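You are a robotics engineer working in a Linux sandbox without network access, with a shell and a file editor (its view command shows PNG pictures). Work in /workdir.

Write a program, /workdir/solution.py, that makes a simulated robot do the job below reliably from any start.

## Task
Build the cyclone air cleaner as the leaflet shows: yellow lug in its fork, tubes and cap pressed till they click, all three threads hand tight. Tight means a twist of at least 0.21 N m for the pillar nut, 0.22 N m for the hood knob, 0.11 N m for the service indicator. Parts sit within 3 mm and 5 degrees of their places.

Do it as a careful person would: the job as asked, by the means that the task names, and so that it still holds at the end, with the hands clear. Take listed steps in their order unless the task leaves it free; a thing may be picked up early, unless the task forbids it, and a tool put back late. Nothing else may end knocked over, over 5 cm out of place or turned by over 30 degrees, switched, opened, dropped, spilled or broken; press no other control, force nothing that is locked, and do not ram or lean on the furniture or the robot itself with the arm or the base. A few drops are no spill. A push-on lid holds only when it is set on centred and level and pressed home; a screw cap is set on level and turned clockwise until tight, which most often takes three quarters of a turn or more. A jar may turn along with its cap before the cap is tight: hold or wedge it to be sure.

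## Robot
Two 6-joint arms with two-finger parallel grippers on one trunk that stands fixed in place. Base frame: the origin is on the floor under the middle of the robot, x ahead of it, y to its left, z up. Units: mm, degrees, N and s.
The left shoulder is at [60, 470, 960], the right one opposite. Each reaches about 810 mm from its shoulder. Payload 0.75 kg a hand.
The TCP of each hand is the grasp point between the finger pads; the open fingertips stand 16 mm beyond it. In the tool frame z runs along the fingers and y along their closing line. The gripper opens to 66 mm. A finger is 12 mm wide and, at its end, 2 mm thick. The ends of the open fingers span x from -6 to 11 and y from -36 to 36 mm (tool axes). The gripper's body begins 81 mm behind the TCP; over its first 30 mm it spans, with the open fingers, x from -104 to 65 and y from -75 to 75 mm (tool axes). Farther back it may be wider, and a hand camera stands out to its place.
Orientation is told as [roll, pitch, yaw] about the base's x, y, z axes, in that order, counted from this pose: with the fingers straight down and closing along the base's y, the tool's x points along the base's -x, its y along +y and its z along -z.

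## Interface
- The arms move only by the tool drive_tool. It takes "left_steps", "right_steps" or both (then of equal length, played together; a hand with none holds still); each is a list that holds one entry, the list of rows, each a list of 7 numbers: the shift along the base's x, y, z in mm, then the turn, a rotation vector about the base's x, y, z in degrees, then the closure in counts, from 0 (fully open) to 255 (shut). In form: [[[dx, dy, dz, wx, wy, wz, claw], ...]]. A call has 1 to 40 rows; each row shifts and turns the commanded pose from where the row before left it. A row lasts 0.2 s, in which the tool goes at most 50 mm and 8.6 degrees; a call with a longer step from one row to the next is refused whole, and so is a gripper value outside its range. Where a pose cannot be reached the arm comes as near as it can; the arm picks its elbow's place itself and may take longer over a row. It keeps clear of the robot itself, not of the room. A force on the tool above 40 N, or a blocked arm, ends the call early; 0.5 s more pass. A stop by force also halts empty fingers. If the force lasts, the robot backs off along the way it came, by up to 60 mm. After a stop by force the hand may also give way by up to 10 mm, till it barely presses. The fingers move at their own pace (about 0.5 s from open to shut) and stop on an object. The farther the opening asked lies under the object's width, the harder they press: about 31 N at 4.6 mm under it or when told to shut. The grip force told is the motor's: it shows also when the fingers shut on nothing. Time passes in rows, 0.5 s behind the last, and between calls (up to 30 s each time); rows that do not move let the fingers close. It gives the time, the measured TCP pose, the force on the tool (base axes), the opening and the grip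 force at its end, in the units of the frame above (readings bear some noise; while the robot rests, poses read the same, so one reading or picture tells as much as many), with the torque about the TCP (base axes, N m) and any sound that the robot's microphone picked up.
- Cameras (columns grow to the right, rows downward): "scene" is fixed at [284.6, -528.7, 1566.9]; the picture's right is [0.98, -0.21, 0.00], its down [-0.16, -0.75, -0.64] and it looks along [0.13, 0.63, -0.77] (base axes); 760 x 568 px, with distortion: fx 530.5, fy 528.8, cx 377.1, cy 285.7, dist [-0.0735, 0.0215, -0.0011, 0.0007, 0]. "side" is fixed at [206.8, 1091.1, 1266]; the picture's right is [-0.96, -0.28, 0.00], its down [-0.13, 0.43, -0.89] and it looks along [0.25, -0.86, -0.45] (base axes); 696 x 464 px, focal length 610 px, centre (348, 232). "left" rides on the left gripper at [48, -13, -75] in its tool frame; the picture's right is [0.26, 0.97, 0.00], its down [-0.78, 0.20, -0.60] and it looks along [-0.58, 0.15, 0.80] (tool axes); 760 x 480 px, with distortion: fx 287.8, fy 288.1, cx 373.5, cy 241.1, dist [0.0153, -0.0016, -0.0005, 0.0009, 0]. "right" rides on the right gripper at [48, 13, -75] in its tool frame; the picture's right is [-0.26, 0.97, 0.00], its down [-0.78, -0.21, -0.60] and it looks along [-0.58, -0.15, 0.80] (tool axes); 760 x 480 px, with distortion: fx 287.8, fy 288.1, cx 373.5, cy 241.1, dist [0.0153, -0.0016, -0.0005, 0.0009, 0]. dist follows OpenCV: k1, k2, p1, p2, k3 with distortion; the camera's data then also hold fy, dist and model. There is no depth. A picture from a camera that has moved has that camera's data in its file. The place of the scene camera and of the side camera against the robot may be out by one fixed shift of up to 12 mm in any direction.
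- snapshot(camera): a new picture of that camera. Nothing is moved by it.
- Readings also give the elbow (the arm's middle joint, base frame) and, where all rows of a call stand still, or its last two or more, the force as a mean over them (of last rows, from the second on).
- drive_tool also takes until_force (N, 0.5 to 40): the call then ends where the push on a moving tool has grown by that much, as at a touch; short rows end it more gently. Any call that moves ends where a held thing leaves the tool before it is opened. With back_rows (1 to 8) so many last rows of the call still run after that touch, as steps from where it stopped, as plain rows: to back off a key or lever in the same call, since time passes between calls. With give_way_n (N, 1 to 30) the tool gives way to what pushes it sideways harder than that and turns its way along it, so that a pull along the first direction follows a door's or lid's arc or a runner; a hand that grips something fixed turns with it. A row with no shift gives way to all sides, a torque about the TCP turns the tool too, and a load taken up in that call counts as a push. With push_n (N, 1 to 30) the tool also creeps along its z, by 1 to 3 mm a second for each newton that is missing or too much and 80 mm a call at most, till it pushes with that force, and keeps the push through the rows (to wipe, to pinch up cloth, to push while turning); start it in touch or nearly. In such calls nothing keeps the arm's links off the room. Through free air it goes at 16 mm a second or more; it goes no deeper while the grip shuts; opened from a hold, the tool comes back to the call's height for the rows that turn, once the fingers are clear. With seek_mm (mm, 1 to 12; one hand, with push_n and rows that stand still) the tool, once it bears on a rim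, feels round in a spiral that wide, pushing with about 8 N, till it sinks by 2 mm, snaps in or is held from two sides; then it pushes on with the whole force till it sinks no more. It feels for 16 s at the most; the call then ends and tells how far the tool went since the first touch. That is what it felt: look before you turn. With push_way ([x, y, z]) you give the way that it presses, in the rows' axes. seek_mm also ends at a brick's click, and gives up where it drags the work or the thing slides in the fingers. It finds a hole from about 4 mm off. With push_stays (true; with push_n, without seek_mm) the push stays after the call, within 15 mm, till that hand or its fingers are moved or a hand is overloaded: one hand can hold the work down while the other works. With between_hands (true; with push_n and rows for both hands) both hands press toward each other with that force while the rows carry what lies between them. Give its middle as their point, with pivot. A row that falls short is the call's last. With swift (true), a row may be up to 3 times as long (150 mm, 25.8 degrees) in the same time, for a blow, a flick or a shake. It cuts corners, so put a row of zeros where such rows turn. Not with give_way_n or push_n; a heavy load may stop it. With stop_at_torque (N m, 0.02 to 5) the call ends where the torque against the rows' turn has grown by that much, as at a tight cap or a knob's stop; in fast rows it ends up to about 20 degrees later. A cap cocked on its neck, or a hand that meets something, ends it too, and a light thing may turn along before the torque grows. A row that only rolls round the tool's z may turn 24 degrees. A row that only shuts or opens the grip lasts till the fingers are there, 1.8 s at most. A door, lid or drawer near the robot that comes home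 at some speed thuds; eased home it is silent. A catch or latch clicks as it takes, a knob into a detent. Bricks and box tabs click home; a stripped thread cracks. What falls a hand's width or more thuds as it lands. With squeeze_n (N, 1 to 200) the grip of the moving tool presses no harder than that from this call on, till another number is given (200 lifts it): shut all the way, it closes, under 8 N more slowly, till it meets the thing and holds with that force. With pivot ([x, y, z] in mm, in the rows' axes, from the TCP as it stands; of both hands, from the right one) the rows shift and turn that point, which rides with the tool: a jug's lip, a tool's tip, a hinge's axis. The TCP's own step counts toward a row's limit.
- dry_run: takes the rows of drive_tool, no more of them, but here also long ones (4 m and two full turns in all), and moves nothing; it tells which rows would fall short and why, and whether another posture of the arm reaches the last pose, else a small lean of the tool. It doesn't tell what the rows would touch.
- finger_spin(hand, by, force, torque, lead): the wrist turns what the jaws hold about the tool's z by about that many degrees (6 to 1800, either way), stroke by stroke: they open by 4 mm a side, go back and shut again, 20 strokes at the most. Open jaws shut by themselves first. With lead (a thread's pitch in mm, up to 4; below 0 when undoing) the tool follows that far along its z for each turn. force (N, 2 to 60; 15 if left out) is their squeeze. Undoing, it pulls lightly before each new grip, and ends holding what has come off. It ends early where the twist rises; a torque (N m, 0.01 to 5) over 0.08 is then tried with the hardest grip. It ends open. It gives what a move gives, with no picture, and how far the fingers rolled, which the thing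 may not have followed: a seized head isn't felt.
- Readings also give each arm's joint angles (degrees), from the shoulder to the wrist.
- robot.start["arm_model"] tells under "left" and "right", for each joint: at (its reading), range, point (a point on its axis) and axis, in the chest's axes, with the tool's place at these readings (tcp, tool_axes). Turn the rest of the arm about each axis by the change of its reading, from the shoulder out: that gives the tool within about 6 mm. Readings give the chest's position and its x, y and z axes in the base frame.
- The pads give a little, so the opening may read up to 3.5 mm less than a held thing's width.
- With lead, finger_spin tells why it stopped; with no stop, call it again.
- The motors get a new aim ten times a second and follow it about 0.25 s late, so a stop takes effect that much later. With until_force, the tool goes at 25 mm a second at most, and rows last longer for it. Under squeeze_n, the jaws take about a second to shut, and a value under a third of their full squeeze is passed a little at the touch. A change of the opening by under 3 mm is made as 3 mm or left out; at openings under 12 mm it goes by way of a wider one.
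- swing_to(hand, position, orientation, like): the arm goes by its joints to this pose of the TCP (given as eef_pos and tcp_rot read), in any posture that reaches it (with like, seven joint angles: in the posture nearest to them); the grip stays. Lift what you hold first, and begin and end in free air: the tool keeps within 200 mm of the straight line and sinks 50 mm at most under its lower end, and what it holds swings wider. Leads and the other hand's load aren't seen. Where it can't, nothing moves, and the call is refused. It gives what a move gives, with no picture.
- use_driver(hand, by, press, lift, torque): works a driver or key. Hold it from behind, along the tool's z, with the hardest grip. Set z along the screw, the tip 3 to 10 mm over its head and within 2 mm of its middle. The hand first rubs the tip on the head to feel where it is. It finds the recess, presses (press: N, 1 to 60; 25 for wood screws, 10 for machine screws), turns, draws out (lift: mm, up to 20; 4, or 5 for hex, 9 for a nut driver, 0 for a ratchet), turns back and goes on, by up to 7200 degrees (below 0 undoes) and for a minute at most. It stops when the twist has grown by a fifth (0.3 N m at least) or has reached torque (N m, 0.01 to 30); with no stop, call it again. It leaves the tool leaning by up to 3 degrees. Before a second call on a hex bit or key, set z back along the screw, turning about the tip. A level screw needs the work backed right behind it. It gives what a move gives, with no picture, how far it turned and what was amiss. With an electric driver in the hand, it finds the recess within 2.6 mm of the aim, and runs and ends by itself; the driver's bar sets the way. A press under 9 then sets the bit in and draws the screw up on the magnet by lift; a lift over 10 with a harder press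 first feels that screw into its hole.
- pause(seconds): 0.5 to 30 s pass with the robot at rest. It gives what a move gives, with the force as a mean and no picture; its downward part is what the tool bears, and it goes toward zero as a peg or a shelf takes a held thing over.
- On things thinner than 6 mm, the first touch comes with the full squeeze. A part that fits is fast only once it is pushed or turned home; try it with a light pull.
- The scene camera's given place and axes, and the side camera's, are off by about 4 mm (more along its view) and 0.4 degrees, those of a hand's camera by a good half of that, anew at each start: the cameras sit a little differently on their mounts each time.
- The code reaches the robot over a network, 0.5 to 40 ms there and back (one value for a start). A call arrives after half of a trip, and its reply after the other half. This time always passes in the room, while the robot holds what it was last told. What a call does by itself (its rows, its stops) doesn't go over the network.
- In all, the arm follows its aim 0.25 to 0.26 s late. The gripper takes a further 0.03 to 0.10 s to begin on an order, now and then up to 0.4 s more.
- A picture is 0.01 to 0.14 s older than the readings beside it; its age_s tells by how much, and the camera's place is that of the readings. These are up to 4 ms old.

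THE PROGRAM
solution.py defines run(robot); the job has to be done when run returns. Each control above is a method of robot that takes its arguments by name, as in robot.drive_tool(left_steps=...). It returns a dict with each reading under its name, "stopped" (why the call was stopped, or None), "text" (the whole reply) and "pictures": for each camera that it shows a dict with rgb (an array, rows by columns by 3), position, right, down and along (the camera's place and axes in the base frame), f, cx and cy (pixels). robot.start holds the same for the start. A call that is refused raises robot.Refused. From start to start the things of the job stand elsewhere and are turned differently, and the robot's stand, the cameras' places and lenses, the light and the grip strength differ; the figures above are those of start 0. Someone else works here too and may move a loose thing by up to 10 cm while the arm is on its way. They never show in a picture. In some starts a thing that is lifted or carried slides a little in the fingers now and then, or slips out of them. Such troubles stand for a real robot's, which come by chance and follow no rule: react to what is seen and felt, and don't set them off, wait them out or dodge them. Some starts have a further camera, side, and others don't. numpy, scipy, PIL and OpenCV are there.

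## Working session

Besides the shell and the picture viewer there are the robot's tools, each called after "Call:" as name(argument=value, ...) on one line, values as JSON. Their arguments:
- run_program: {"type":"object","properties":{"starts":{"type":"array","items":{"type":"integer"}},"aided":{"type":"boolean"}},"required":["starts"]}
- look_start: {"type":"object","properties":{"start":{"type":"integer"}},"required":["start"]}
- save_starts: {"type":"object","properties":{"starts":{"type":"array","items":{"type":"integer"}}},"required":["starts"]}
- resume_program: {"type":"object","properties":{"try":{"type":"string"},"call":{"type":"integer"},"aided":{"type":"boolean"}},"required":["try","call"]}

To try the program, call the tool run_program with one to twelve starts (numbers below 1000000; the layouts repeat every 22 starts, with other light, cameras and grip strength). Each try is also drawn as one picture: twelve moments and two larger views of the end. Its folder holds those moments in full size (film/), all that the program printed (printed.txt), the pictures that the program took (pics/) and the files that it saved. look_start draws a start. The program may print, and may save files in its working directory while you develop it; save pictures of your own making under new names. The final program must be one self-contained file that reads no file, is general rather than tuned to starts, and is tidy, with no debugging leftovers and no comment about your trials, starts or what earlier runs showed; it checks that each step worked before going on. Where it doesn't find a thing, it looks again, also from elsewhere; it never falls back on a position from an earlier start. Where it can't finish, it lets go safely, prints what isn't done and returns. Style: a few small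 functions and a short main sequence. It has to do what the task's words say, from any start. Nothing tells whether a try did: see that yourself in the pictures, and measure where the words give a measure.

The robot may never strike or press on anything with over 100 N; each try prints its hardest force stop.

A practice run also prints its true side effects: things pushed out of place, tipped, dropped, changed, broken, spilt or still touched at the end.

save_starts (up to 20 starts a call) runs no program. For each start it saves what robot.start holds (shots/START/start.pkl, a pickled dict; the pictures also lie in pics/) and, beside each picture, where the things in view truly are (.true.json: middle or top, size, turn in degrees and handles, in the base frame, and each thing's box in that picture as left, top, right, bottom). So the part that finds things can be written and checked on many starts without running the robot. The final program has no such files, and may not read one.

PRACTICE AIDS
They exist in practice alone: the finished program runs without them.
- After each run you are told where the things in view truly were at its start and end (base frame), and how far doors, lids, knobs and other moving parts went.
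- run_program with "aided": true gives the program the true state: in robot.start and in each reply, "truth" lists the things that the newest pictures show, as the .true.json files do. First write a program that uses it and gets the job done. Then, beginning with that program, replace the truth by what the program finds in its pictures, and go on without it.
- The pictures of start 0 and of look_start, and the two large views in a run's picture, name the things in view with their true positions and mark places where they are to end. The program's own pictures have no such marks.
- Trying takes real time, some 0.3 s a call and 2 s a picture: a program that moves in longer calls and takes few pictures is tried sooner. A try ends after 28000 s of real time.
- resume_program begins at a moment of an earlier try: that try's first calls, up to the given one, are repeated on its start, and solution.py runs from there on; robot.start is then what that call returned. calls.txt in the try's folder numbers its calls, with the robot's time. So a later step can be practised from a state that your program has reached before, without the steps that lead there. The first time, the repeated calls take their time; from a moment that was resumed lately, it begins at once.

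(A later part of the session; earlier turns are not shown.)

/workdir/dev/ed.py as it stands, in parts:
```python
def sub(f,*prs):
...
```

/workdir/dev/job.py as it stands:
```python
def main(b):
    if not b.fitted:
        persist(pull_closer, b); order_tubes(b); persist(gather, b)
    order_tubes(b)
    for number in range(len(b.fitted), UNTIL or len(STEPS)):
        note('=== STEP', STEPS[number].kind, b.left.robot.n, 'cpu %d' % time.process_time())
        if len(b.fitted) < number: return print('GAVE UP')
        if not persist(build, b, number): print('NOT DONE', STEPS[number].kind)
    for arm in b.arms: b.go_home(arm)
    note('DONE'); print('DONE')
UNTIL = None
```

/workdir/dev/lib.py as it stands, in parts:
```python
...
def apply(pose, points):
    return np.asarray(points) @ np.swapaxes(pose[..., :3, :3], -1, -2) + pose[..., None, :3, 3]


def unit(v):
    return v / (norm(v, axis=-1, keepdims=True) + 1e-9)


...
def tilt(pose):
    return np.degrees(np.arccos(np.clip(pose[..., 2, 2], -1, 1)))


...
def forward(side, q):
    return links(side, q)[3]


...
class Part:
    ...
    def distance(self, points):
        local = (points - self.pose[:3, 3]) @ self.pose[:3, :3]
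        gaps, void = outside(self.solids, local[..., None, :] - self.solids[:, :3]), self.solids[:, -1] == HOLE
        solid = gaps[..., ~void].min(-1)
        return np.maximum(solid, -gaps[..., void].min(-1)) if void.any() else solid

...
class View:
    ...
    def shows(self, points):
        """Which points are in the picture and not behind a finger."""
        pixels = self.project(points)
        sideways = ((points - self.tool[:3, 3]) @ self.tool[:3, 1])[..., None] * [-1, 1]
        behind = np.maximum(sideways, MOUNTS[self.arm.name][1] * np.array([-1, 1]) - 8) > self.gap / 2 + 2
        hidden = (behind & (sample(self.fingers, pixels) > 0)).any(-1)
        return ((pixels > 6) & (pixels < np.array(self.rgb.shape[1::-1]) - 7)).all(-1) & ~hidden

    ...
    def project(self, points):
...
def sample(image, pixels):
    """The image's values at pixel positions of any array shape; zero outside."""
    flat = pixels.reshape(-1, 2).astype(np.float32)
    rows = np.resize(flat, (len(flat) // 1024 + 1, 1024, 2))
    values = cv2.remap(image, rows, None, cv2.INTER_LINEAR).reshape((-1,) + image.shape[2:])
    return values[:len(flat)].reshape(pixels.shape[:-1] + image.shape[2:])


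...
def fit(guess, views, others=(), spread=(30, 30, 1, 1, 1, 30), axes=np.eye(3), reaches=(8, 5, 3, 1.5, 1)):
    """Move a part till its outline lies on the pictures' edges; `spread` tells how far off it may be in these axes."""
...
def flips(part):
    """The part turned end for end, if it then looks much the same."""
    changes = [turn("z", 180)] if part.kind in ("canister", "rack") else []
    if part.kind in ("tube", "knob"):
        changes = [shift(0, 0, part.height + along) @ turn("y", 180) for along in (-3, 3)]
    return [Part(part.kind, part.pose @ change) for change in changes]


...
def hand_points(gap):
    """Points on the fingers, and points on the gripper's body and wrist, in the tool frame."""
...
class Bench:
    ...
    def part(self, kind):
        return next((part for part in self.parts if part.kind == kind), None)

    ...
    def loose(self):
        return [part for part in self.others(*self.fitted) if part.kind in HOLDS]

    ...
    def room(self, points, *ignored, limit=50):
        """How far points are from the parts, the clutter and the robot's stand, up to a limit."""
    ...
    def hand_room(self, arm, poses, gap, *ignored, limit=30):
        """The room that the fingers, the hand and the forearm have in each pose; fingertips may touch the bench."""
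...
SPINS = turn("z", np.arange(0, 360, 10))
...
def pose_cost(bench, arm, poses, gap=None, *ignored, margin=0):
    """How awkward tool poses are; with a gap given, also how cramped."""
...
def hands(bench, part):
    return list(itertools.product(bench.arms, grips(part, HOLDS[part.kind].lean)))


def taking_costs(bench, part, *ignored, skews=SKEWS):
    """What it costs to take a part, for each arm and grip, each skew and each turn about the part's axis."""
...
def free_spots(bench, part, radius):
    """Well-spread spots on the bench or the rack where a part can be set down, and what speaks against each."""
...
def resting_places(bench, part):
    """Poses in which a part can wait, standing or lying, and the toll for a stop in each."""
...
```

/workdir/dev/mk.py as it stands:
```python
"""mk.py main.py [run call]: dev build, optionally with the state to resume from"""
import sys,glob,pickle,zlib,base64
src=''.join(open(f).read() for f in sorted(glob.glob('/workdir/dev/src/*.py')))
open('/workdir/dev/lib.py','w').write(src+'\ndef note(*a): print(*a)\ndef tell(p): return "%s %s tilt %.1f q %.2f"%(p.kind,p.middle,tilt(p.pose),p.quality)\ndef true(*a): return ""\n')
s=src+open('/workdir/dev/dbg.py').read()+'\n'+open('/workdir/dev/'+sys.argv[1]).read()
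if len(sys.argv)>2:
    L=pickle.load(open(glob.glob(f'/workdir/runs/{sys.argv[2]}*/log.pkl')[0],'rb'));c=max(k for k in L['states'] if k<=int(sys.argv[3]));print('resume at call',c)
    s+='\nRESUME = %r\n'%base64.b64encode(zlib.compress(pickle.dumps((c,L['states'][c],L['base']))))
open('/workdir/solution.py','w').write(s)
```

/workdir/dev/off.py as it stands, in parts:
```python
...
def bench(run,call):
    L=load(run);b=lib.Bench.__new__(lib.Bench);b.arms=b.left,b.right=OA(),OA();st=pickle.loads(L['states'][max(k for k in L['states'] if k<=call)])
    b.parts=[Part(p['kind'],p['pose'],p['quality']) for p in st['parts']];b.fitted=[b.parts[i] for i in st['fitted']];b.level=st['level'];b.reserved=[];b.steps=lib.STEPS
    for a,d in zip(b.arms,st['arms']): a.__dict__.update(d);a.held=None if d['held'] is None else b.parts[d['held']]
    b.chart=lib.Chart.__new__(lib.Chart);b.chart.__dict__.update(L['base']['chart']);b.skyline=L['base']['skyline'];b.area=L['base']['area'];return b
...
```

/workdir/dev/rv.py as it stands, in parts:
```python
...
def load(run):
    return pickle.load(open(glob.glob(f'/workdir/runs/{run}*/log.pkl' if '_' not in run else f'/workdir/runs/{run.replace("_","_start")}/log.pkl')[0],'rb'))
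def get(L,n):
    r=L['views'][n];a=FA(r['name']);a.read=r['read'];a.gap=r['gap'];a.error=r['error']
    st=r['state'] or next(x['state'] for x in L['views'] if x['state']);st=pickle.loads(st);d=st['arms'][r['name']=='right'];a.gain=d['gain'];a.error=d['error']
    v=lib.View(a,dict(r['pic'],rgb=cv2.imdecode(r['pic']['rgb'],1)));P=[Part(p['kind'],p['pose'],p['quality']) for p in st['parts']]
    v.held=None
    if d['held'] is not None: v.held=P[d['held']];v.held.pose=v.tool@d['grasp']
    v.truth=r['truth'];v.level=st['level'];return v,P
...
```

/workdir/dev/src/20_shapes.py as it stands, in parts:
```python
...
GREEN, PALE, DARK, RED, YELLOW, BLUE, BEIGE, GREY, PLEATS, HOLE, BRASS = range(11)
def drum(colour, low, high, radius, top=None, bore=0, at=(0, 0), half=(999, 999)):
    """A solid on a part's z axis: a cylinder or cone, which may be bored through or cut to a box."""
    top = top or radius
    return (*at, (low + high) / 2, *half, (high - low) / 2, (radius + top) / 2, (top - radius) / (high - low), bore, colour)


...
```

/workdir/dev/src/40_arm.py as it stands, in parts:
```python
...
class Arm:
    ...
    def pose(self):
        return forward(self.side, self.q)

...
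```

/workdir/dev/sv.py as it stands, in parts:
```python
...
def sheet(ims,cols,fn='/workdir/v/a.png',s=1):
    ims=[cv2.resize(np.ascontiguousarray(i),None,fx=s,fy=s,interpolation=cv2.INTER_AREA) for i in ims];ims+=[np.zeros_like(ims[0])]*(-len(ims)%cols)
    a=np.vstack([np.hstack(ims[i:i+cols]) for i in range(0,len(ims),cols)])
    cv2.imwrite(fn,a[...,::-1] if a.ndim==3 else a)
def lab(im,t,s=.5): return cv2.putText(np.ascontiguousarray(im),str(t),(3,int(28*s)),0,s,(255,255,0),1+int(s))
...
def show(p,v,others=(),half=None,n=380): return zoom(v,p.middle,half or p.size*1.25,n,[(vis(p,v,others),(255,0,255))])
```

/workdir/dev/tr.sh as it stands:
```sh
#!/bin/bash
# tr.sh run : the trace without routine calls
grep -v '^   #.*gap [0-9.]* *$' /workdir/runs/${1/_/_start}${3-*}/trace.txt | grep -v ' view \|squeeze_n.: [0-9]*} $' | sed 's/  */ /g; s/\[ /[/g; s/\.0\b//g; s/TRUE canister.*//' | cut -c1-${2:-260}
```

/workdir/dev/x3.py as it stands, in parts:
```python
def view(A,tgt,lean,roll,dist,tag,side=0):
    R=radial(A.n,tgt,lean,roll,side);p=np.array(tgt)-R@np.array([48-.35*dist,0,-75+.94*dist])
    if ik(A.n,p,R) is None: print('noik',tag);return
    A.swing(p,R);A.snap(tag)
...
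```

```bash
cd /workdir/dev; export OMP_NUM_THREADS=1 OPENBLAS_NUM_THREADS=1; cat off.py | head -40; cat > t_x.py <<'E'
from off import *
b=bench('048_start35',453)
a=b.right; nut=b.part('nut')
qs=np.linspace(a.q,a.home,61)[:22]
poses=forward(a.side,qs)
print(a.q,a.home,nut.middle, int(abs(a.q-a.home).max()/4)+6)
for p,r in zip(poses,b.hand_room(a,poses,66)): 
    f,bd=(apply(p,x) for x in hand_points(66)); print(p[:3,3],'%.1f'%r,'%.1f %.1f'%(nut.distance(f).min(),nut.distance(bd).min()))
E
python t_x.py
```

```text
"""offline robot: swings are perfect"""
from rv import *
class OA(lib.Arm):
    quiet=False
    def __init__(s,n='left'):
        s.name=n;s.side=1 if n=='right' else -1;s.error=np.zeros(12);s.gain=np.ones(3);s.held=None;s.grasp=None;s.gap=66;s.load=0
        s.home=lib.inverse(s.side,lib.outward(s.side,(270,-520*s.side,1080)))[0];s.read=s.home
    def swing(s,q):
        if not s.quiet: print('swing',s.name,q,lib.forward(s.side,q)[:3,3])
        s.read=q-s.offset
def bench(run,call):
    L=load(run);b=lib.Bench.__new__(lib.Bench);b.arms=b.left,b.right=OA(),OA();st=pickle.loads(L['states'][max(k for k in L['states'] if k<=call)])
    b.parts=[Part(p['kind'],p['pose'],p['quality']) for p in st['parts']];b.fitted=[b.parts[i] for i in st['fitted']];b.level=st['level'];b.reserved=[];b.steps=lib.STEPS
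    for a,d in zip(b.arms,st['arms']): a.__dict__.update(d);a.held=None if d['held'] is None else b.parts[d['held']]
    b.chart=lib.Chart.__new__(lib.Chart);b.chart.__dict__.update(L['base']['chart']);b.skyline=L['base']['skyline'];b.area=L['base']['area'];return b
def cached(i):
    P,lev,ch,sky,E=pickle.load(open(f'/workdir/dev/cache/{i}.pkl','rb'));b=lib.Bench.__new__(lib.Bench);b.arms=b.left,b.right=OA('left'),OA('right')
    b.parts=[Part(*p) for p in P];b.fitted=[];b.reserved=[];b.steps=lib.STEPS;b.level=lev;b.chart=lib.Chart.__new__(lib.Chart);b.chart.__dict__.update(ch);b.skyline=sky
    for p in b.parts: lib.grounded(p,lev)
    b.chart.clutter=lambda k:np.uint8(sky>0);b.map_out()
    return bTraceback (most recent call last):
  File "/workdir/dev/t_x.py", line 2, in <module>
    b=bench('048_start35',453)
  File "/workdir/dev/off.py", line 12, in bench
    L=load(run);b=lib.Bench.__new__(lib.Bench);b.arms=b.left,b.right=OA(),OA();st=pickle.loads(L['states'][max(k for k in L['states'] if k<=call)])
  File "/workdir/dev/rv.py", line 4, in load
    return pickle.load(open(glob.glob(f'/workdir/runs/{run}*/log.pkl' if '_' not in run else f'/workdir/runs/{run.replace("_","_start")}/log.pkl')[0],'rb'))
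                            ~~~~~~~~~~~~~~~~~~~~~~~~~~~~~~~~~~~~~~~~~~~~~~~~~~~~~~~~~~~~~~~~~~~~~~~~~~~~~~~~~~~~~~~~~~~~~~~~~~~~~~~~~~~~~~~~~~~~~~^^^
IndexError: list index out of range
```

```bash
cd /workdir/dev; export OMP_NUM_THREADS=1 OPENBLAS_NUM_THREADS=1; sed -i 's/048_start35/048_35/' t_x.py; python t_x.py
```

```text
Traceback (most recent call last):
  File "/workdir/dev/t_x.py", line 5, in <module>
    poses=forward(a.side,qs)
          ^^^^^^^
NameError: name 'forward' is not defined
```

```bash
cd /workdir/dev; export OMP_NUM_THREADS=1 OPENBLAS_NUM_THREADS=1; sed -i 's/=forward/=lib.forward/; s/in hand_points/in lib.hand_points/' t_x.py; python t_x.py
```

```text
[ 71.    46.11  78.8  -56.75  53.47 -74.13] [-13.39 -26.98 112.12  -0.    94.86  -0.  ] [411.57   7.42 812.99] 27
[366.2    6.99 813.14] -9.5 30.1 53.2
[376.4   -3.64 820.6 ] -2.6 23.0 57.0
[386.13 -14.57 827.96] 4.4 6.6 49.1
[395.39 -25.79 835.21] -2.6 -2.6 51.5
[404.17 -37.27 842.36] -0.2 -0.2 48.1
[412.46 -48.98 849.41] 4.5 4.5 42.3
[420.26 -60.91 856.34] 11.2 11.2 43.4
[427.56 -73.03 863.17] 20.6 20.6 43.1
[434.35 -85.32 869.9 ] 30.0 35.7 39.5
[440.63 -97.76 876.51] 30.0 45.3 33.7
[ 446.41 -110.31  883.02] 26.5 53.3 34.5
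[ 451.67 -122.97  889.42] 30.0 68.2 34.4
[ 456.43 -135.7   895.71] 30.0 81.2 40.9
[ 460.68 -148.48  901.89] 30.0 89.0 49.8
[ 464.42 -161.29  907.97] 30.0 102.9 56.3
[ 467.66 -174.11  913.93] 30.0 119.0 62.8
[ 470.4  -186.91  919.79] 30.0 135.0 71.5
[ 472.65 -199.68  925.54] 30.0 150.9 81.8
[ 474.41 -212.4   931.18] 30.0 166.7 93.0
[ 475.68 -225.04  936.72] 30.0 182.4 102.6
[ 476.49 -237.58  942.15] 30.0 197.5 117.4
[ 476.83 -250.01  947.47] 30.0 211.4 125.6
```

```bash
cd /workdir/dev; export OMP_NUM_THREADS=1 OPENBLAS_NUM_THREADS=1; cat > t_x.py <<'E'
from off import *
b=bench('048_27',640)
nut=b.part('nut')
print(nut.pose[:3,3],nut.pose[:3,2],b.part('rack').middle)
T=lib.taking_costs(b,nut)
pl,tolls=lib.resting_places(b,nut);print(len(pl))
for (arm,g),t in zip(lib.hands(b,nut),T):
    ps=nut.pose@lib.SPINS@g
    c0=lib.pose_cost(b,arm,ps).min()
    if np.isfinite(c0): print(arm.name,round(lib.tilt(g@lib.DOWN)),'%.1f %.1f'%(t.min(),c0), lib.pose_cost(b,arm,pl[:,None]@(lib.SPINS@g)).min())
for p in b.parts:
    if p.distance(nut.pose[:3,3])<60: print(p.kind,p.middle,p.distance(nut.pose[:3,3]), lib.taking_costs(b,nut,p).min())
E
python t_x.py; grep ' view ' ../runs/048_start27/trace.txt | awk -F'[# ]+' '$2>560 && $2<590'
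```

```text
[473.98 -96.13 779.63] [ 0.36 -0.87 -0.33] [ 421.43 -145.15  759.23]
149
right 38 inf 4.0 0.5931057858763431
right 45 inf 2.3 0.8268130472030133
right 52 3.8 1.9 inf
right 60 2.0 1.5 inf
right 60 inf 1.3 1.8092770495249046
right 75 1.4 0.7 inf
right 75 1.5 0.8 inf
right 90 1.1 0.4 inf
right 90 1.1 0.4 inf
right 105 0.8 0.3 inf
right 105 0.7 0.2 inf
right 120 0.9 0.4 inf
right 120 0.7 0.2 inf
right 135 2.5 1.5 inf
right 135 2.4 1.8 inf
rack [ 421.43 -145.15  759.23] 19.901756732689933 0.2495300726217478
nut [ 493.49 -142.77  762.12] 4.0 0.6846142894359153
   #561 view 76
   #564 view 77
   #567 view 78
   #570 view 79
   #573 view 80
   #576 view 81
   #579 view 82
   #582 view 83
   #585 view 84
   #588 view 85
```

```bash
cd /workdir/dev; export OMP_NUM_THREADS=1 OPENBLAS_NUM_THREADS=1; cat > t_x.py <<'E'
from off import *
b=bench('048_27',640)
nut=b.part('nut')
print(lib.free_spots(b,nut,nut.size)); print(b.relay,nut.size)
for p in b.loose(): print(p.kind,p.middle,'%.0f'%p.distance(b.relay))
E
python t_x.py; python rv.py 048_27 76 77
```

```text
(array([[628.  , 120.  , 741.73],
       [652.  , 168.  , 741.73],
       [616.  ,  72.  , 741.73],
       [652.  , 240.  , 741.73],
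       [652.  , 324.  , 741.73],
       [364.  , 540.  , 741.73]]), array([0.42, 0.82, 1.81, 1.55, 2.21, 1.23]))
[420.73 -75.15 759.73] 55.563027275338406
head [634.67 488.05 787.73] 532
hood [ 621.61 -107.85  759.73] 95
nut [ 493.49 -142.77  762.12] 37
knob [ 582.46 -307.66  752.74] 187
tube [509.69  94.9  756.17] 118
tube [374.37   6.82 755.46] 65
tube [486.98 540.15 753.92] 594
tube [404.48 108.64 755.28] 152
tube [356.58  73.09 755.17] 108
tube [322.51 -47.82 755.17] 59
```

View /workdir/v/a.png

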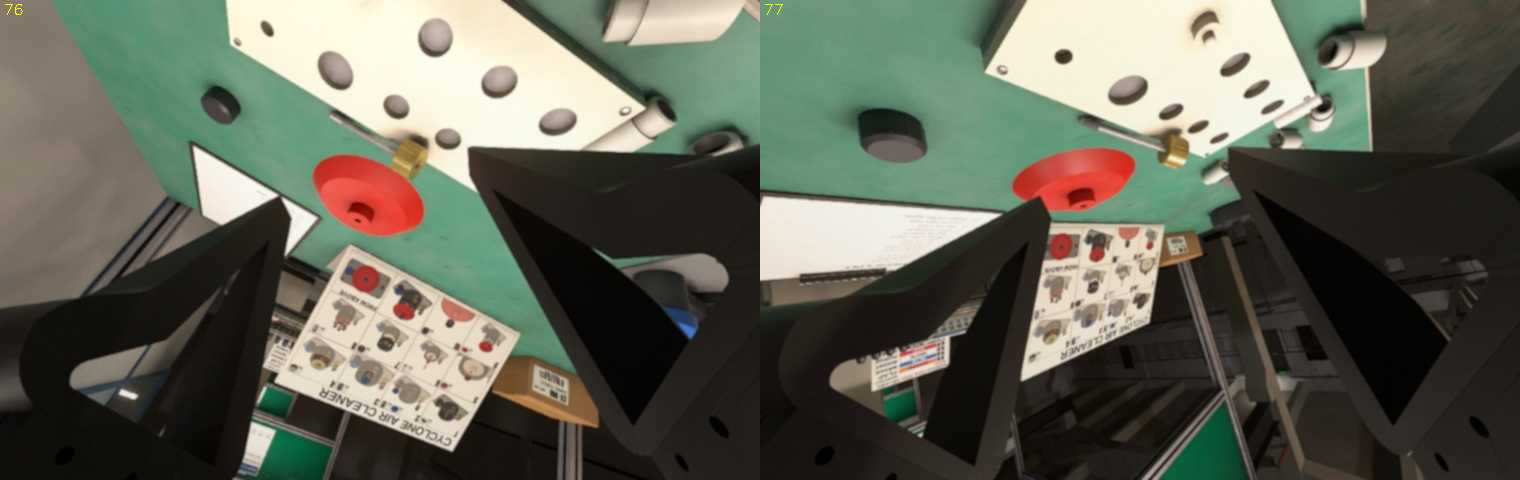

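```bash
cd /workdir/dev; rm -rf src_old4; cp -r src src_old4; cat ed.py; cat > e.py <<'E'
from ed import sub
sub('60','''    def hand_room(self, arm, poses, gap, *ignored, limit=30):
        """The room that the fingers, the hand and the forearm have in each pose; fingertips may touch the bench."""
''','''    def hand_rooms(self, arm, poses, gap, *ignored, limit=30):
        """The room that the fingers, the hand and the forearm each have in these poses; fingertips may touch the bench."""
''',
'''        return np.min([*rooms, 8 * (fingers[..., 2].min(-1) - self.level + 1), body[..., 2].min(-1) - self.level - 4], 0)
''','''        return np.array([*rooms, 8 * (fingers[..., 2].min(-1) - self.level + 1), body[..., 2].min(-1) - self.level - 4])
''',
'self.hand_room(arm, pose, arm.gap) > 25','self.hand_rooms(arm, pose, arm.gap).min() > 25',
'self.hand_room(arm, poses, arm.gap) > 18','self.hand_rooms(arm, poses, arm.gap).min(0) > 18',
'int(abs(a - b).max() / 4) + 6','int(abs(a - b).max() / 2.5) + 6',
'''            room = self.hand_room(arm, poses, arm.gap, arm.held)
''','''            rooms = self.hand_rooms(arm, poses, arm.gap, arm.held)
''',
'''                room = np.minimum.reduce([room, self.room(load, arm.held).min(-1), load[..., 2].min(-1) - self.level])
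''','''                rooms = np.vstack([rooms, self.room(load, arm.held).min(-1), load[..., 2].min(-1) - self.level])
''',
'''            wanted = np.minimum(room[[0, -1]] - 4 + 0.15 * away, 28).min(1)
            routes.append(((room - wanted).min(), stops))
''','''            wanted = np.minimum(rooms[:, None, [0, -1]] - 4 + 0.15 * away, 28).min(-1)
            routes.append(((rooms - wanted + 0.5 * (np.minimum(rooms, wanted) - 10).clip(max=0) * (rooms < wanted)).min(), stops))
''')
sub('60','''            routes.append(((rooms - wanted + 0.5 * (np.minimum(rooms, wanted) - 10).clip(max=0) * (rooms < wanted)).min(), stops))
            if routes[-1][0] > 0:
''','''            routes.append((((rooms - wanted) / (8 + wanted.clip(0))).min(), stops))
            if routes[-1][0] > -0.1:
''','if spare < -18:','if spare < -0.9:')
sub('70','''bench.hand_room(arm, poses[np.isfinite(cost)], gap, *ignored, limit=12) - margin''','''bench.hand_rooms(arm, poses[np.isfinite(cost)], gap, *ignored, limit=12).min(0) - margin''',
'free_spots(bench, part, part.size)','free_spots(bench, part, min(part.size, 46))')
sub('75','bench.hand_room(arm, *way, part).round()','bench.hand_rooms(arm, *way, part).min().round()')
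sub('77','< 30 + part.radius','< 40 + part.radius')
E
python e.py; grep -n 'hand_room\b' src/* *.py | grep -v '^lib.py\|^e.py' | cut -c1-120; ./tr.sh 048_26 210 | awk '/STEP.*hood/,0' | head -44
```

```text
def sub(f,*prs):
    import glob
    f=(glob.glob('/workdir/dev/src/'+f+'*')+[f])[0];s=open(f).read()
    for a,b in zip(prs[::2],prs[1::2]):
        if isinstance(a,tuple):
            assert s.count(a[0])==1,(f,a[0],s.count(a[0]));i=s.index(a[0]);j=s.index(a[1],i) if a[1] else len(s);s=s[:i]+b+s[j:]
        else:
            assert s.count(a)==1,(f,a,s.count(a));s=s.replace(a,b)
    open(f,'w').write(s)
t_plan.py:19:    C=b.part('canister');trav(b,b.left,b.left.backed_off(s,55));OUT.append('PULL%d/%d'%(norm((e-s)[:3,3]),t
=== STEP hood 982 cpu 185
FETCH hood [616.6 -71.6 758.9] tilt 0 yaw -0.4 q 0.68 cost inf lean 0
PARK hood [616.6 -71.6 758.9] tilt 0 yaw -0.4 q 0.68 right cost 6 lean 38 skew 0 ends 0 [416.9 -50.8 758.9] tilt 0
 hover q 0.74 [0.8 -0.3 -0.7] TRUE hood [615, -65, 758] yaw -90 tilt 0
 gap 32.7 grasp off [0.4 -0.2 1.3 0.4 -0.1 0.1]
in hand q 0.59 0.60 [0. -0.2 -0.7 0.1 0.2 -0.1] [0. -0.2 -0.7 0.1 0.2 -0.1] hood [421.3 -49.6 822. ] tilt 1.3 yaw 110.1 q 0.59 TRUE hood [420, -45, 821] yaw 20 tilt 1
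 down [0.6 0.7 -0.3 0.1 0.1 -0. ] [0.5 -0.9 3.8]
FETCH hood [417.5 -50.1 776.6] tilt 0.1 yaw 110 q 0.68 cost 0.5 lean 20
 hover q 0.61 [0. -1.1 -2. ] TRUE hood [416, -46, 776] yaw 20 tilt 0
 gap 34.6 grasp off [3. -0.7 0.6 0.1 0.4 -0. ]
in hand q 0.65 0.66 [-1.5 0. 0. -0.1 -0.1 0. ] [-1.5 0. 0. -0.1 -0.1 0. ] hood [505.6 333.5 996.2] tilt 0.3 yaw 150.9 q 0.65 TRUE hood [502, 340, 996] yaw 61 tilt 0
 follow head q 0.00 [0. 0. 0.]
 lowered [-0.5 0.5 1.3 0.1 0. -0.1] wanted -1 [-5.6 1.5 8.5] 34.2
 follow head q 0.00 [0. 0. 0.]
SEATED? hood [501.4 334.9 914.1] tilt 0 yaw 130.7 q 0.69 [-1.1 1. 0.2 -0. -0. -0. ] TRUE hood [497, 341, 914] yaw 58 tilt 0
=== STEP knob 1037 cpu 186
FETCH knob [614.8 -305.1 758.9] tilt 90 yaw -8.2 q 0.47 cost inf lean 0
PARK knob [614.8 -305.1 758.9] tilt 90 yaw -8.2 q 0.47 right cost 9.6 lean 105 skew 0 ends 0 [411.9 -4.3 776.9] tilt 90
 flips 0.56 0.38 0.37
 hover q 0.56 [0.7 -0.1 -1. ] TRUE knob [616, -298, 758] yaw -88 tilt 85
 gap 34.6 grasp off [0. -0.3 -0.4 0.3 0.3 0.2]
in hand q 0.62 0.62 [0.3 -0.1 0.1 -0. -0. -0. ] [0.3 -0.2 0.1 -0. -0. -0.1] knob [417.3 6.5 819.1] tilt 89.1 yaw 53.2 q 0.62 TRUE knob [414, 11, 819] yaw -27 tilt 89
 flip in hand 0.62 0.48
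 flip in hand 0.62 0.48
 down [0.5 0.9 -0.4 0.3 -0. 0. ] [-1.2 -1.5 0.9]
FETCH knob [417.9 6.1 776.5] tilt 89.7 yaw 80.8 q 0.47 cost inf lean 0
PARK knob [417.9 6.1 776.5] tilt 89.7 yaw 80.8 q 0.47 left cost 5.6 lean 38 skew 0 ends 0 [400. 636. 740.9] tilt 0
 flips 0.43 0.62 0.44
 hover q 0.62 [-2.6 -5.3 -2.3] TRUE knob [414, 8, 776] yaw -17 tilt 85
FETCH knob [415.2 0.8 774.2] tilt 94.4 yaw -137.2 q 0.47 cost inf lean 0
PARK knob [415.2 0.8 774.2] tilt 94.4 yaw -137.2 q 0.47 left cost 9.9 lean 105 skew 0 ends 0 [506.1 541.2 758.9] tilt 90
 flips 0.62 0.59 0.59
 hover q 0.62 [0.2 0.9 0.7] TRUE knob [414, 8, 776] yaw -17 tilt 85
 gap 33.8 grasp off [-0.6 0.7 -1. -0. -0.2 -0.2]
in hand q 0.44 0.45 [-0.1 -0.4 0.3 0. -0.2 0. ] [-0.3 -0.4 0.6 0. -0.4 0.1] knob [512.4 552.6 800.9] tilt 89.7 yaw -175 q 0.44 TRUE knob [506, 557, 799] yaw 166 tilt 91
 flip in hand 0.44 0.37
 flip in hand 0.44 0.37
 down [0.2 0.5 1.1 0. 0.1 -0.1] [-4.2 -0.4 3. ]
FETCH knob [508.2 552.5 760. ] tilt 90 yaw -15.4 q 0.47 cost inf lean 0
PARK knob [508.2 552.5 760. ] tilt 90 yaw -15.4 q 0.47 left cost 5.4 lean 38 skew 0 ends 0 [400. 636. 740.9] tilt 0
 flips 0.47 0.50 0.49
 hover q 0.47 [0.2 2.2 -2. ] TRUE knob [502, 557, 758] yaw -177 tilt 85
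 gap 32.3 grasp off [1.6 -0.3 1.1 0.1 -0.1 -0.2]
in hand q 0.48 0.49 [-0.6 0. -0.2 -0. -0. -0. ] [-0.3 0. 0.6 -0. 2.2 -0. ] knob [402.4 636.9 793.2] tilt 0.6 yaw 30 q 0.48 TRUE knob [396, 642, 789] yaw -127 tilt 179
```

```bash
cd /workdir/dev; export OMP_NUM_THREADS=1 OPENBLAS_NUM_THREADS=1; sed -i 's/b.hand_room(\([^;]*\))/b.hand_rooms(\1)/' /dev/null; python mk.py job.py; ./tr.sh 048_26 170 | awk '/STEP.*hood/,0' | sed -n 45,62p; awk '/STEP.*knob/,0' ../runs/048_start26/trace.txt | grep ' view ' | head -12 | tr '\n' ' '
```

```text
 flip in hand 0.48 0.45
 flip in hand 0.48 0.45
 down [0.4 0.1 3.2 0.1 0.2 0.1] [-6. -2.7 11.3]
FETCH knob [400.5 636.1 755.1] tilt 0.2 yaw 30.1 q 0.47 cost 0.4 lean 0
 flips 0.45 0.38 0.27
 hover q 0.45 [4.9 -4.4 -0.1] TRUE knob [399, 637, 751] yaw -127 tilt 180
 gap 31.9 grasp off [0.5 -0.1 0.7 0.2 -0.1 0.1]
in hand q 0.46 0.45 [-0.1 -0. -0. 0. 0.1 -0. ] [-0. -0.1 -0.1 0.1 0.3 -0. ] knob [502.7 335.6 990. ] tilt 0.5 yaw 70.8 q 0.46 TRUE knob [499, 342, 987] yaw -87 tilt 180
 flip in hand 0.46 0.43
 flip in hand 0.46 0.42
 follow hood q 0.68 [-0.2 -0.3 -0. ]
 lowered [0.4 0.1 8. -0.1 -0.3 0.1] wanted 5 [-1.6 1. 12.2] 31.9
in hand q 0.41 0.40 [0. 0. -0. 0. 0. -0.] [0.1 0. -0.1 0. 0.1 -0. ] knob [502.7 334.2 966.9] tilt 0.5 yaw 70.7 q 0.41 TRUE knob [498, 341, 963] yaw -87 tilt 179
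 lowered [1.1 -0.5 8.2 -0.1 -0.3 -0. ] wanted 6 [2. -0.1 7.3] 31.9
in hand q 0.39 0.39 [0. -0. -0. 0. -0. -0.] [0. -0. -0. 0. -0. -0.] knob [502.2 334.4 964.5] tilt 0.3 yaw 73.1 q 0.39 TRUE knob [498, 341, 961] yaw -84 tilt 179
 lowered [0.8 0. 8.1 -0.1 -0.3 0. ] wanted 6 [0.6 0. 9.3] 31.9
in hand q 0.42 0.41 [-0. -0. -0. 0. -0.1 0. ] [-0. 0. -0. 0. -0.1 -0. ] knob [500. 334.8 965.3] tilt 0.3 yaw 68.1 q 0.42 TRUE knob [496, 341, 962] yaw -89 tilt 179
 lowered [0.1 -0.1 8.2 -0.1 -0.3 -0.2] wanted 6 [-0.6 0.1 9.2] 31.9
   #1041 view 112    #1050 view 113    #1060 view 114    #1064 view 115    #1078 view 116    #1087 view 117    #1096 view 118    #1104 view 119    #1113 view 120    #1122 view 121    #1128 view 122    #1136 view 123 sed: couldn't edit /dev/null: not a regular file
```

```bash
cd /workdir/dev; export OMP_NUM_THREADS=1 OPENBLAS_NUM_THREADS=1; python rv.py 048_26 112:knob- 113:knob- 114:knob- 115:knob- 116:knob- 117:knob- 118:knob- 119:knob- 120:knob-
```

```text
(no output)
```

View /workdir/v/a.png

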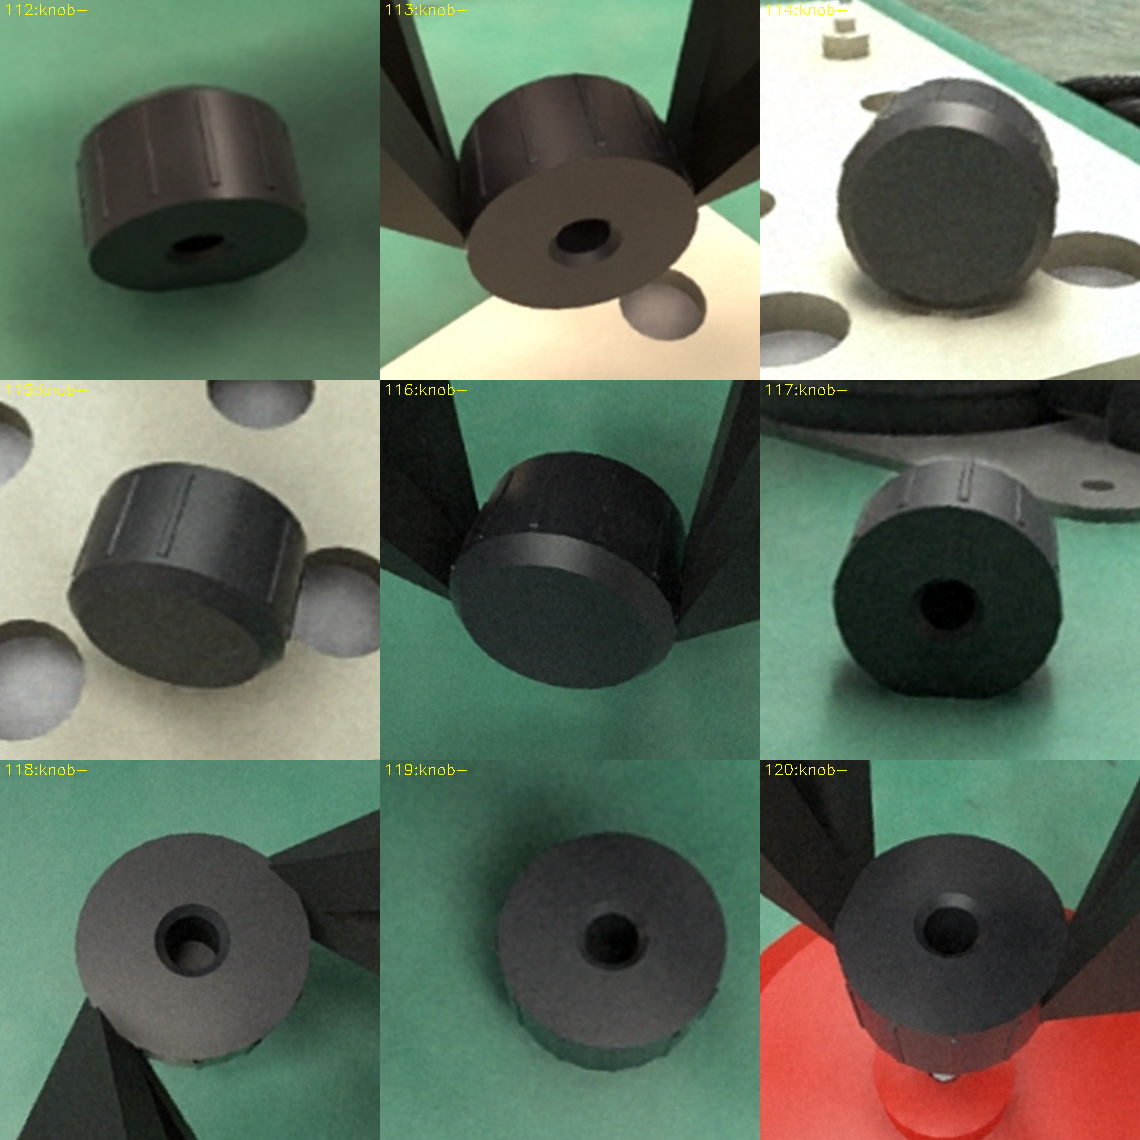

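```bash
cd /workdir/dev; export OMP_NUM_THREADS=1 OPENBLAS_NUM_THREADS=1; sed -n 75,145p src/20_shapes.py; cat > e.py <<'E'
from ed import sub
sub('20','[drum(DARK, 0, 19, 18), drum(DARK, 19, 22, 18, 15)]','[drum(DARK, 0, 19, 16.5, 18), drum(DARK, 19, 22, 18, 15)]')
E
python e.py; python mk.py job.py; cat > t_knob.py <<'E'
from rv import *
import os
def dark(part,view):
    eye=lib.unit(apply(lib.inv(part.pose),view.eye)[0]-[0,0,11]); top=eye[2]>0
    rings=np.array([apply(part.pose@lib.SPINS,[r,0,part.height*top])[:,0] for r in (2.5,10)])
    c,r=np.median(lib.sample(view.smooth,view.project(rings)).mean(-1),1)
    return eye[2],c,r,view.shows(rings).mean()
for d in sorted(glob.glob('/workdir/runs/04[4578]*')):
    run=os.path.basename(d).replace('start','')
    try:L=load(run)
    except: continue
    T=open(d+'/trace.txt').read().split('\n');out=[]
    for i,l in enumerate(T):
        if ' view ' in l and any('TRUE knob' in m and ('hover' in m or 'in hand' in m) for m in T[i+1:i+3]) and len(out)<9:
            n=int(l.split()[-1]);v,P=get(L,n);k=next(p for p in P if p.kind=='knob');O=[p for p in P if p is not k]
            F=[lib.fit(g,[v],O,(20,20,2,2,2,30)) for g in (k,*lib.flips(k))]
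            b=max(F,key=lambda f:f.quality);e,c,r,s=dark(b,v)
            out.append('%d:%d/%d e%+d %d/%d'%(n,100*F[0].quality,100*max(F[1].quality,F[2].quality),10*dark(F[0],v)[0],c,r))
    print(run,' | '.join(out))
E
python t_knob.py
```

```text
    @cached_property
    def size(self):
        return np.hypot(self.radius, self.height / 2)

    @property
    def middle(self):
        return self.pose[:3, 3] + self.pose[:3, 2] * self.height / 2

    @property
    def rims(self):
        return self.outline(self.middle + 500)[0]

    @property
    def lowest(self):
        return self.rims[:, 2].min()

    def distance(self, points):
        local = (points - self.pose[:3, 3]) @ self.pose[:3, :3]
        gaps, void = outside(self.solids, local[..., None, :] - self.solids[:, :3]), self.solids[:, -1] == HOLE
        solid = gaps[..., ~void].min(-1)
        return np.maximum(solid, -gaps[..., void].min(-1)) if void.any() else solid

    def cast(self, eyes, rays):
        """How far each ray goes before it hits the part, and the colour there."""
        start = ((eyes - self.pose[:3, 3]) @ self.pose[:3, :3])[:, None] - self.solids[:, :3]
        way = (rays @ self.pose[:3, :3])[:, None] + 1e-7
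        half, (radius, slope, bore, colour) = self.solids[:, 3:6], self.solids[:, 6:].T
        hits = [((-np.sign(way) * half - start) / way).max(-1)]
        for r, growth, sign in ((radius + slope * start[..., 2], slope * way[..., 2], -1), (bore, 0, 1)):
            a = (way[..., :2] ** 2).sum(-1) - growth ** 2
            b = (way * start)[..., :2].sum(-1) - r * growth
            c = (start[..., :2] ** 2).sum(-1) - r ** 2
            hits.append((sign * np.sqrt(np.maximum(b * b - a * c, 0)) - b) / a)
        hits = np.array(hits)
        hits = np.where((outside(self.solids, start + hits[..., None] * way) < 0.01) & (hits > 0), hits, np.inf).min(0)
        return hits.min(1), colour[hits.argmin(1)]

    def outline(self, eye):
        """Points on the rims and flanks of the part as seen from the eye, and the outline's direction at each."""
        points, tangents = [], []
        eye = apply(inv(self.pose), eye)[0]
        pitch = 2 + self.size / 20
        for x, y, z, hx, hy, hz, radius, slope, bore, _ in self.solids:
            for r, dz in {(radius - slope * hz, -hz), (radius + slope * hz, hz), (bore, -hz), (bore, hz)}:
                if r > 0:
                    angle = np.linspace(0.1, 0.1 + 2 * np.pi, int(6 * r / pitch) + 9)
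                    rim = np.c_[np.clip(r * np.cos(angle), -hx, hx), np.clip(r * np.sin(angle), -hy, hy), 0 * angle]
                    points.append(rim[1:] + [x, y, z + dz])
                    tangents.append(np.roll(rim[1:], -1, 0) - rim[:-1])
            sine = (radius + slope * (eye[2] - z)) / np.hypot(eye[0] - x, eye[1] - y)
            if abs(sine) < 1 and radius < hx and hz > 1.2:
                for angle in np.arctan2(eye[1] - y, eye[0] - x) + np.arccos(sine) * np.array([-1, 1]):
                    out = np.array([np.cos(angle), np.sin(angle), 0])
                    along = np.linspace(-hz, hz, int(2 * hz / pitch) + 3)[1:-1, None]
                    points.append([x, y, z] + radius * out + along * (UP + slope * out))
                    tangents.append(0 * along + UP + slope * out)
        return apply(self.pose, np.vstack(points)), np.vstack(tangents) @ self.pose[:3, :3].T


def cast(parts, eyes, rays):
    """Distance to the first part on each ray and its colour; the bench's colour where there is none."""
    eyes, rays = np.broadcast_arrays(eyes, rays)
    depth, colour = np.full(len(rays), np.inf), np.full(len(rays), GREEN)
    for part in parts:
        k = np.flatnonzero(norm(np.cross(part.middle - eyes, rays), axis=1) < part.size)
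        if len(k):
            far, shade = part.cast(eyes[k], rays[k])
            colour[k] = np.where(far < depth[k], shade, colour[k])
            depth[k] = np.minimum(far, depth[k])
    return depth, colour
044_0 141:48/49 e+5 45/48 | 142:47/60 e+4 53/59 | 143:61/27 e+9 77/77 | 144:41/14 e+8 36/26
044_2 
044_3 166:38/37 e+6 72/68 | 167:34/38 e+5 49/48 | 168:65/29 e+9 89/85 | 169:41/17 e+8 61/52
044_4 118:45/36 e-4 18/15 | 119:51/43 e-6 42/50 | 120:43/51 e+9 51/49 | 121:61/45 e+9 89/83 | 122:44/32 e+9 46/63 | 123:40/24 e+8 35/44
044_5 146:36/32 e+8 46/51 | 147:35/28 e+7 43/38 | 148:63/28 e+9 99/90 | 149:38/31 e+8 45/52
044_8 117:50/45 e+7 70/79 | 118:31/28 e+6 38/37 | 119:53/26 e+9 86/81 | 120:34/27 e+8 37/44
045_10 
045_11 164:48/34 e+9 59/55 | 165:45/16 e+8 52/49
045_12 128:48/37 e+6 85/89 | 129:32/37 e+4 41/45 | 130:62/26 e+9 107/110 | 131:44/28 e+8 57/61
045_13 143:50/34 e+9 52/41 | 144:38/30 e+8 69/67
045_14 139:58/36 e+9 68/82 | 140:38/14 e+8 97/91 | 141:58/28 e+9 89/88 | 142:40/30 e+8 44/38
045_17 23:62/40 e+9 94/95 | 24:68/58 e+9 142/120 | 129:55/24 e+9 101/106 | 130:38/29 e+8 44/35
045_19 118:47/37 e+7 67/66 | 119:30/22 e+6 51/44 | 120:57/30 e+9 101/99 | 121:40/30 e+8 56/41
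045_2 122:27/28 e+7 106/99 | 123:15/35 e+5 122/137 | 124:52/33 e+9 85/86 | 125:43/21 e+9 63/59
045_21 130:49/54 e+8 58/55 | 131:38/26 e+7 54/66
045_6 129:53/36 e+7 82/81 | 130:27/23 e+6 47/39 | 131:56/29 e+9 82/82 | 132:41/18 e+8 38/41
045_7 
045_9 
047_10 22:57/52 e+8 80/65 | 23:22/16 e+7 29/34 | 169:47/39 e+9 36/54 | 170:42/29 e+8 35/31
047_15 132:39/22 e+9 56/53 | 133:36/27 e+8 51/57 | 134:58/28 e+9 106/113 | 135:40/27 e+8 48/41
047_16 112:39/23 e+7 83/69 | 113:48/47 e+8 94/79 | 114:64/40 e+9 71/74 | 115:41/13 e+8 46/56
047_18 
047_20 120:34/34 e+9 56/35 | 121:40/14 e+8 48/46 | 122:40/16 e+8 35/40 | 123:41/13 e+8 48/48
047_21 121:54/54 e+6 77/81 | 122:51/60 e-8 109/117 | 123:26/40 e-9 43/40 | 124:42/50 e+1 53/101 | 125:48/49 e+4 86/87 | 126:39/47 e+2 57/60 | 127:59/28 e+9 113/112 | 128:38/26 e+8 56/59
047_23 145:57/44 e+6 114/120 | 146:31/38 e+5 48/52 | 147:58/26 e+9 98/100 | 148:37/26 e+8 47/46
047_25 
047_33 150:40/31 e+9 38/36 | 151:39/18 e+9 45/54 | 152:43/21 e+9 53/59
047_36 136:36/30 e+9 36/43 | 137:26/18 e+8 56/51 | 138:59/29 e+9 108/105 | 139:42/16 e+8 46/47
047_7 138:35/31 e+7 72/73 | 139:27/30 e+6 52/53 | 140:65/33 e+9 88/91 | 141:43/18 e+9 43/52 | 142:44/14 e+9 45/49 | 143:46/22 e+9 35/47 | 144:46/20 e+9 51/47
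047_9 127:59/51 e+9 94/94 | 128:67/57 e+9 139/119 | 129:57/32 e+9 105/109 | 130:40/26 e+8 65/51
048_22 113:54/40 e+7 91/81 | 114:32/39 e+6 63/75 | 115:62/56 e+9 68/71 | 116:46/30 e+8 75/77
048_24 120:24/22 e+6 110/107 | 121:10/25 e+5 136/142 | 122:50/34 e+9 102/103 | 123:46/22 e+9 80/86
048_26 112:46/36 e-5 23/22 | 113:49/41 e-6 63/67 | 114:46/46 e+9 57/62 | 115:59/45 e-5 53/50 | 116:42/32 e-7 39/38 | 117:37/41 e+8 3/15 | 118:52/47 e+9 56/83 | 119:45/23 e+9 31/40 | 120:39/34 e+8 96/53
048_27 
048_28 167:51/48 e+7 64/73 | 168:29/28 e+6 51/50 | 169:56/26 e+9 102/97 | 170:40/28 e+8 51/57
048_30 119:50/47 e+6 56/59 | 120:32/36 e+5 37/32 | 121:66/33 e+9 77/80 | 122:40/13 e+8 51/57
048_34 
048_35 175:43/38 e+9 48/33 | 176:37/33 e+8 55/53
048_39 23:64/38 e+9 89/85 | 24:73/62 e+9 155/129 | 139:51/25 e+9 63/69 | 140:35/25 e+8 29/21
048_40 130:44/34 e+8 52/56 | 131:26/23 e+7 60/67 | 132:42/31 e+9 65/53 | 133:36/16 e+9 55/48
048_41 122:52/42 e+7 83/83 | 123:31/27 e+6 44/38 | 124:36/27 e+9 47/37 | 125:36/14 e+8 48/54
048_47 285:52/45 e+6 51/48 | 286:39/55 e+5 37/35 | 287:64/34 e+9 90/93 | 288:35/27 e+8 34/28
```

```bash
cd /workdir/dev; export OMP_NUM_THREADS=1 OPENBLAS_NUM_THREADS=1; cat > t_x.py <<'E'
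from rv import *
ims=[]
for run,ns in (('044_0',(141,142)),('045_2',(122,123)),('048_47',(286,)),('048_26',(112,113,115)),('047_21',(124,))):
    L=load(run)
    for n in ns:
        v,P=get(L,n);k=next(p for p in P if p.kind=='knob');O=[p for p in P if p is not k]
        f=lib.fit(k,[v],O,(20,20,2,2,2,30));ims.append(lab(show(f,v,O,32),'%s %d'%(run,n)))
sheet(ims,3)
E
python t_x.py
```

```text
(no output)
```

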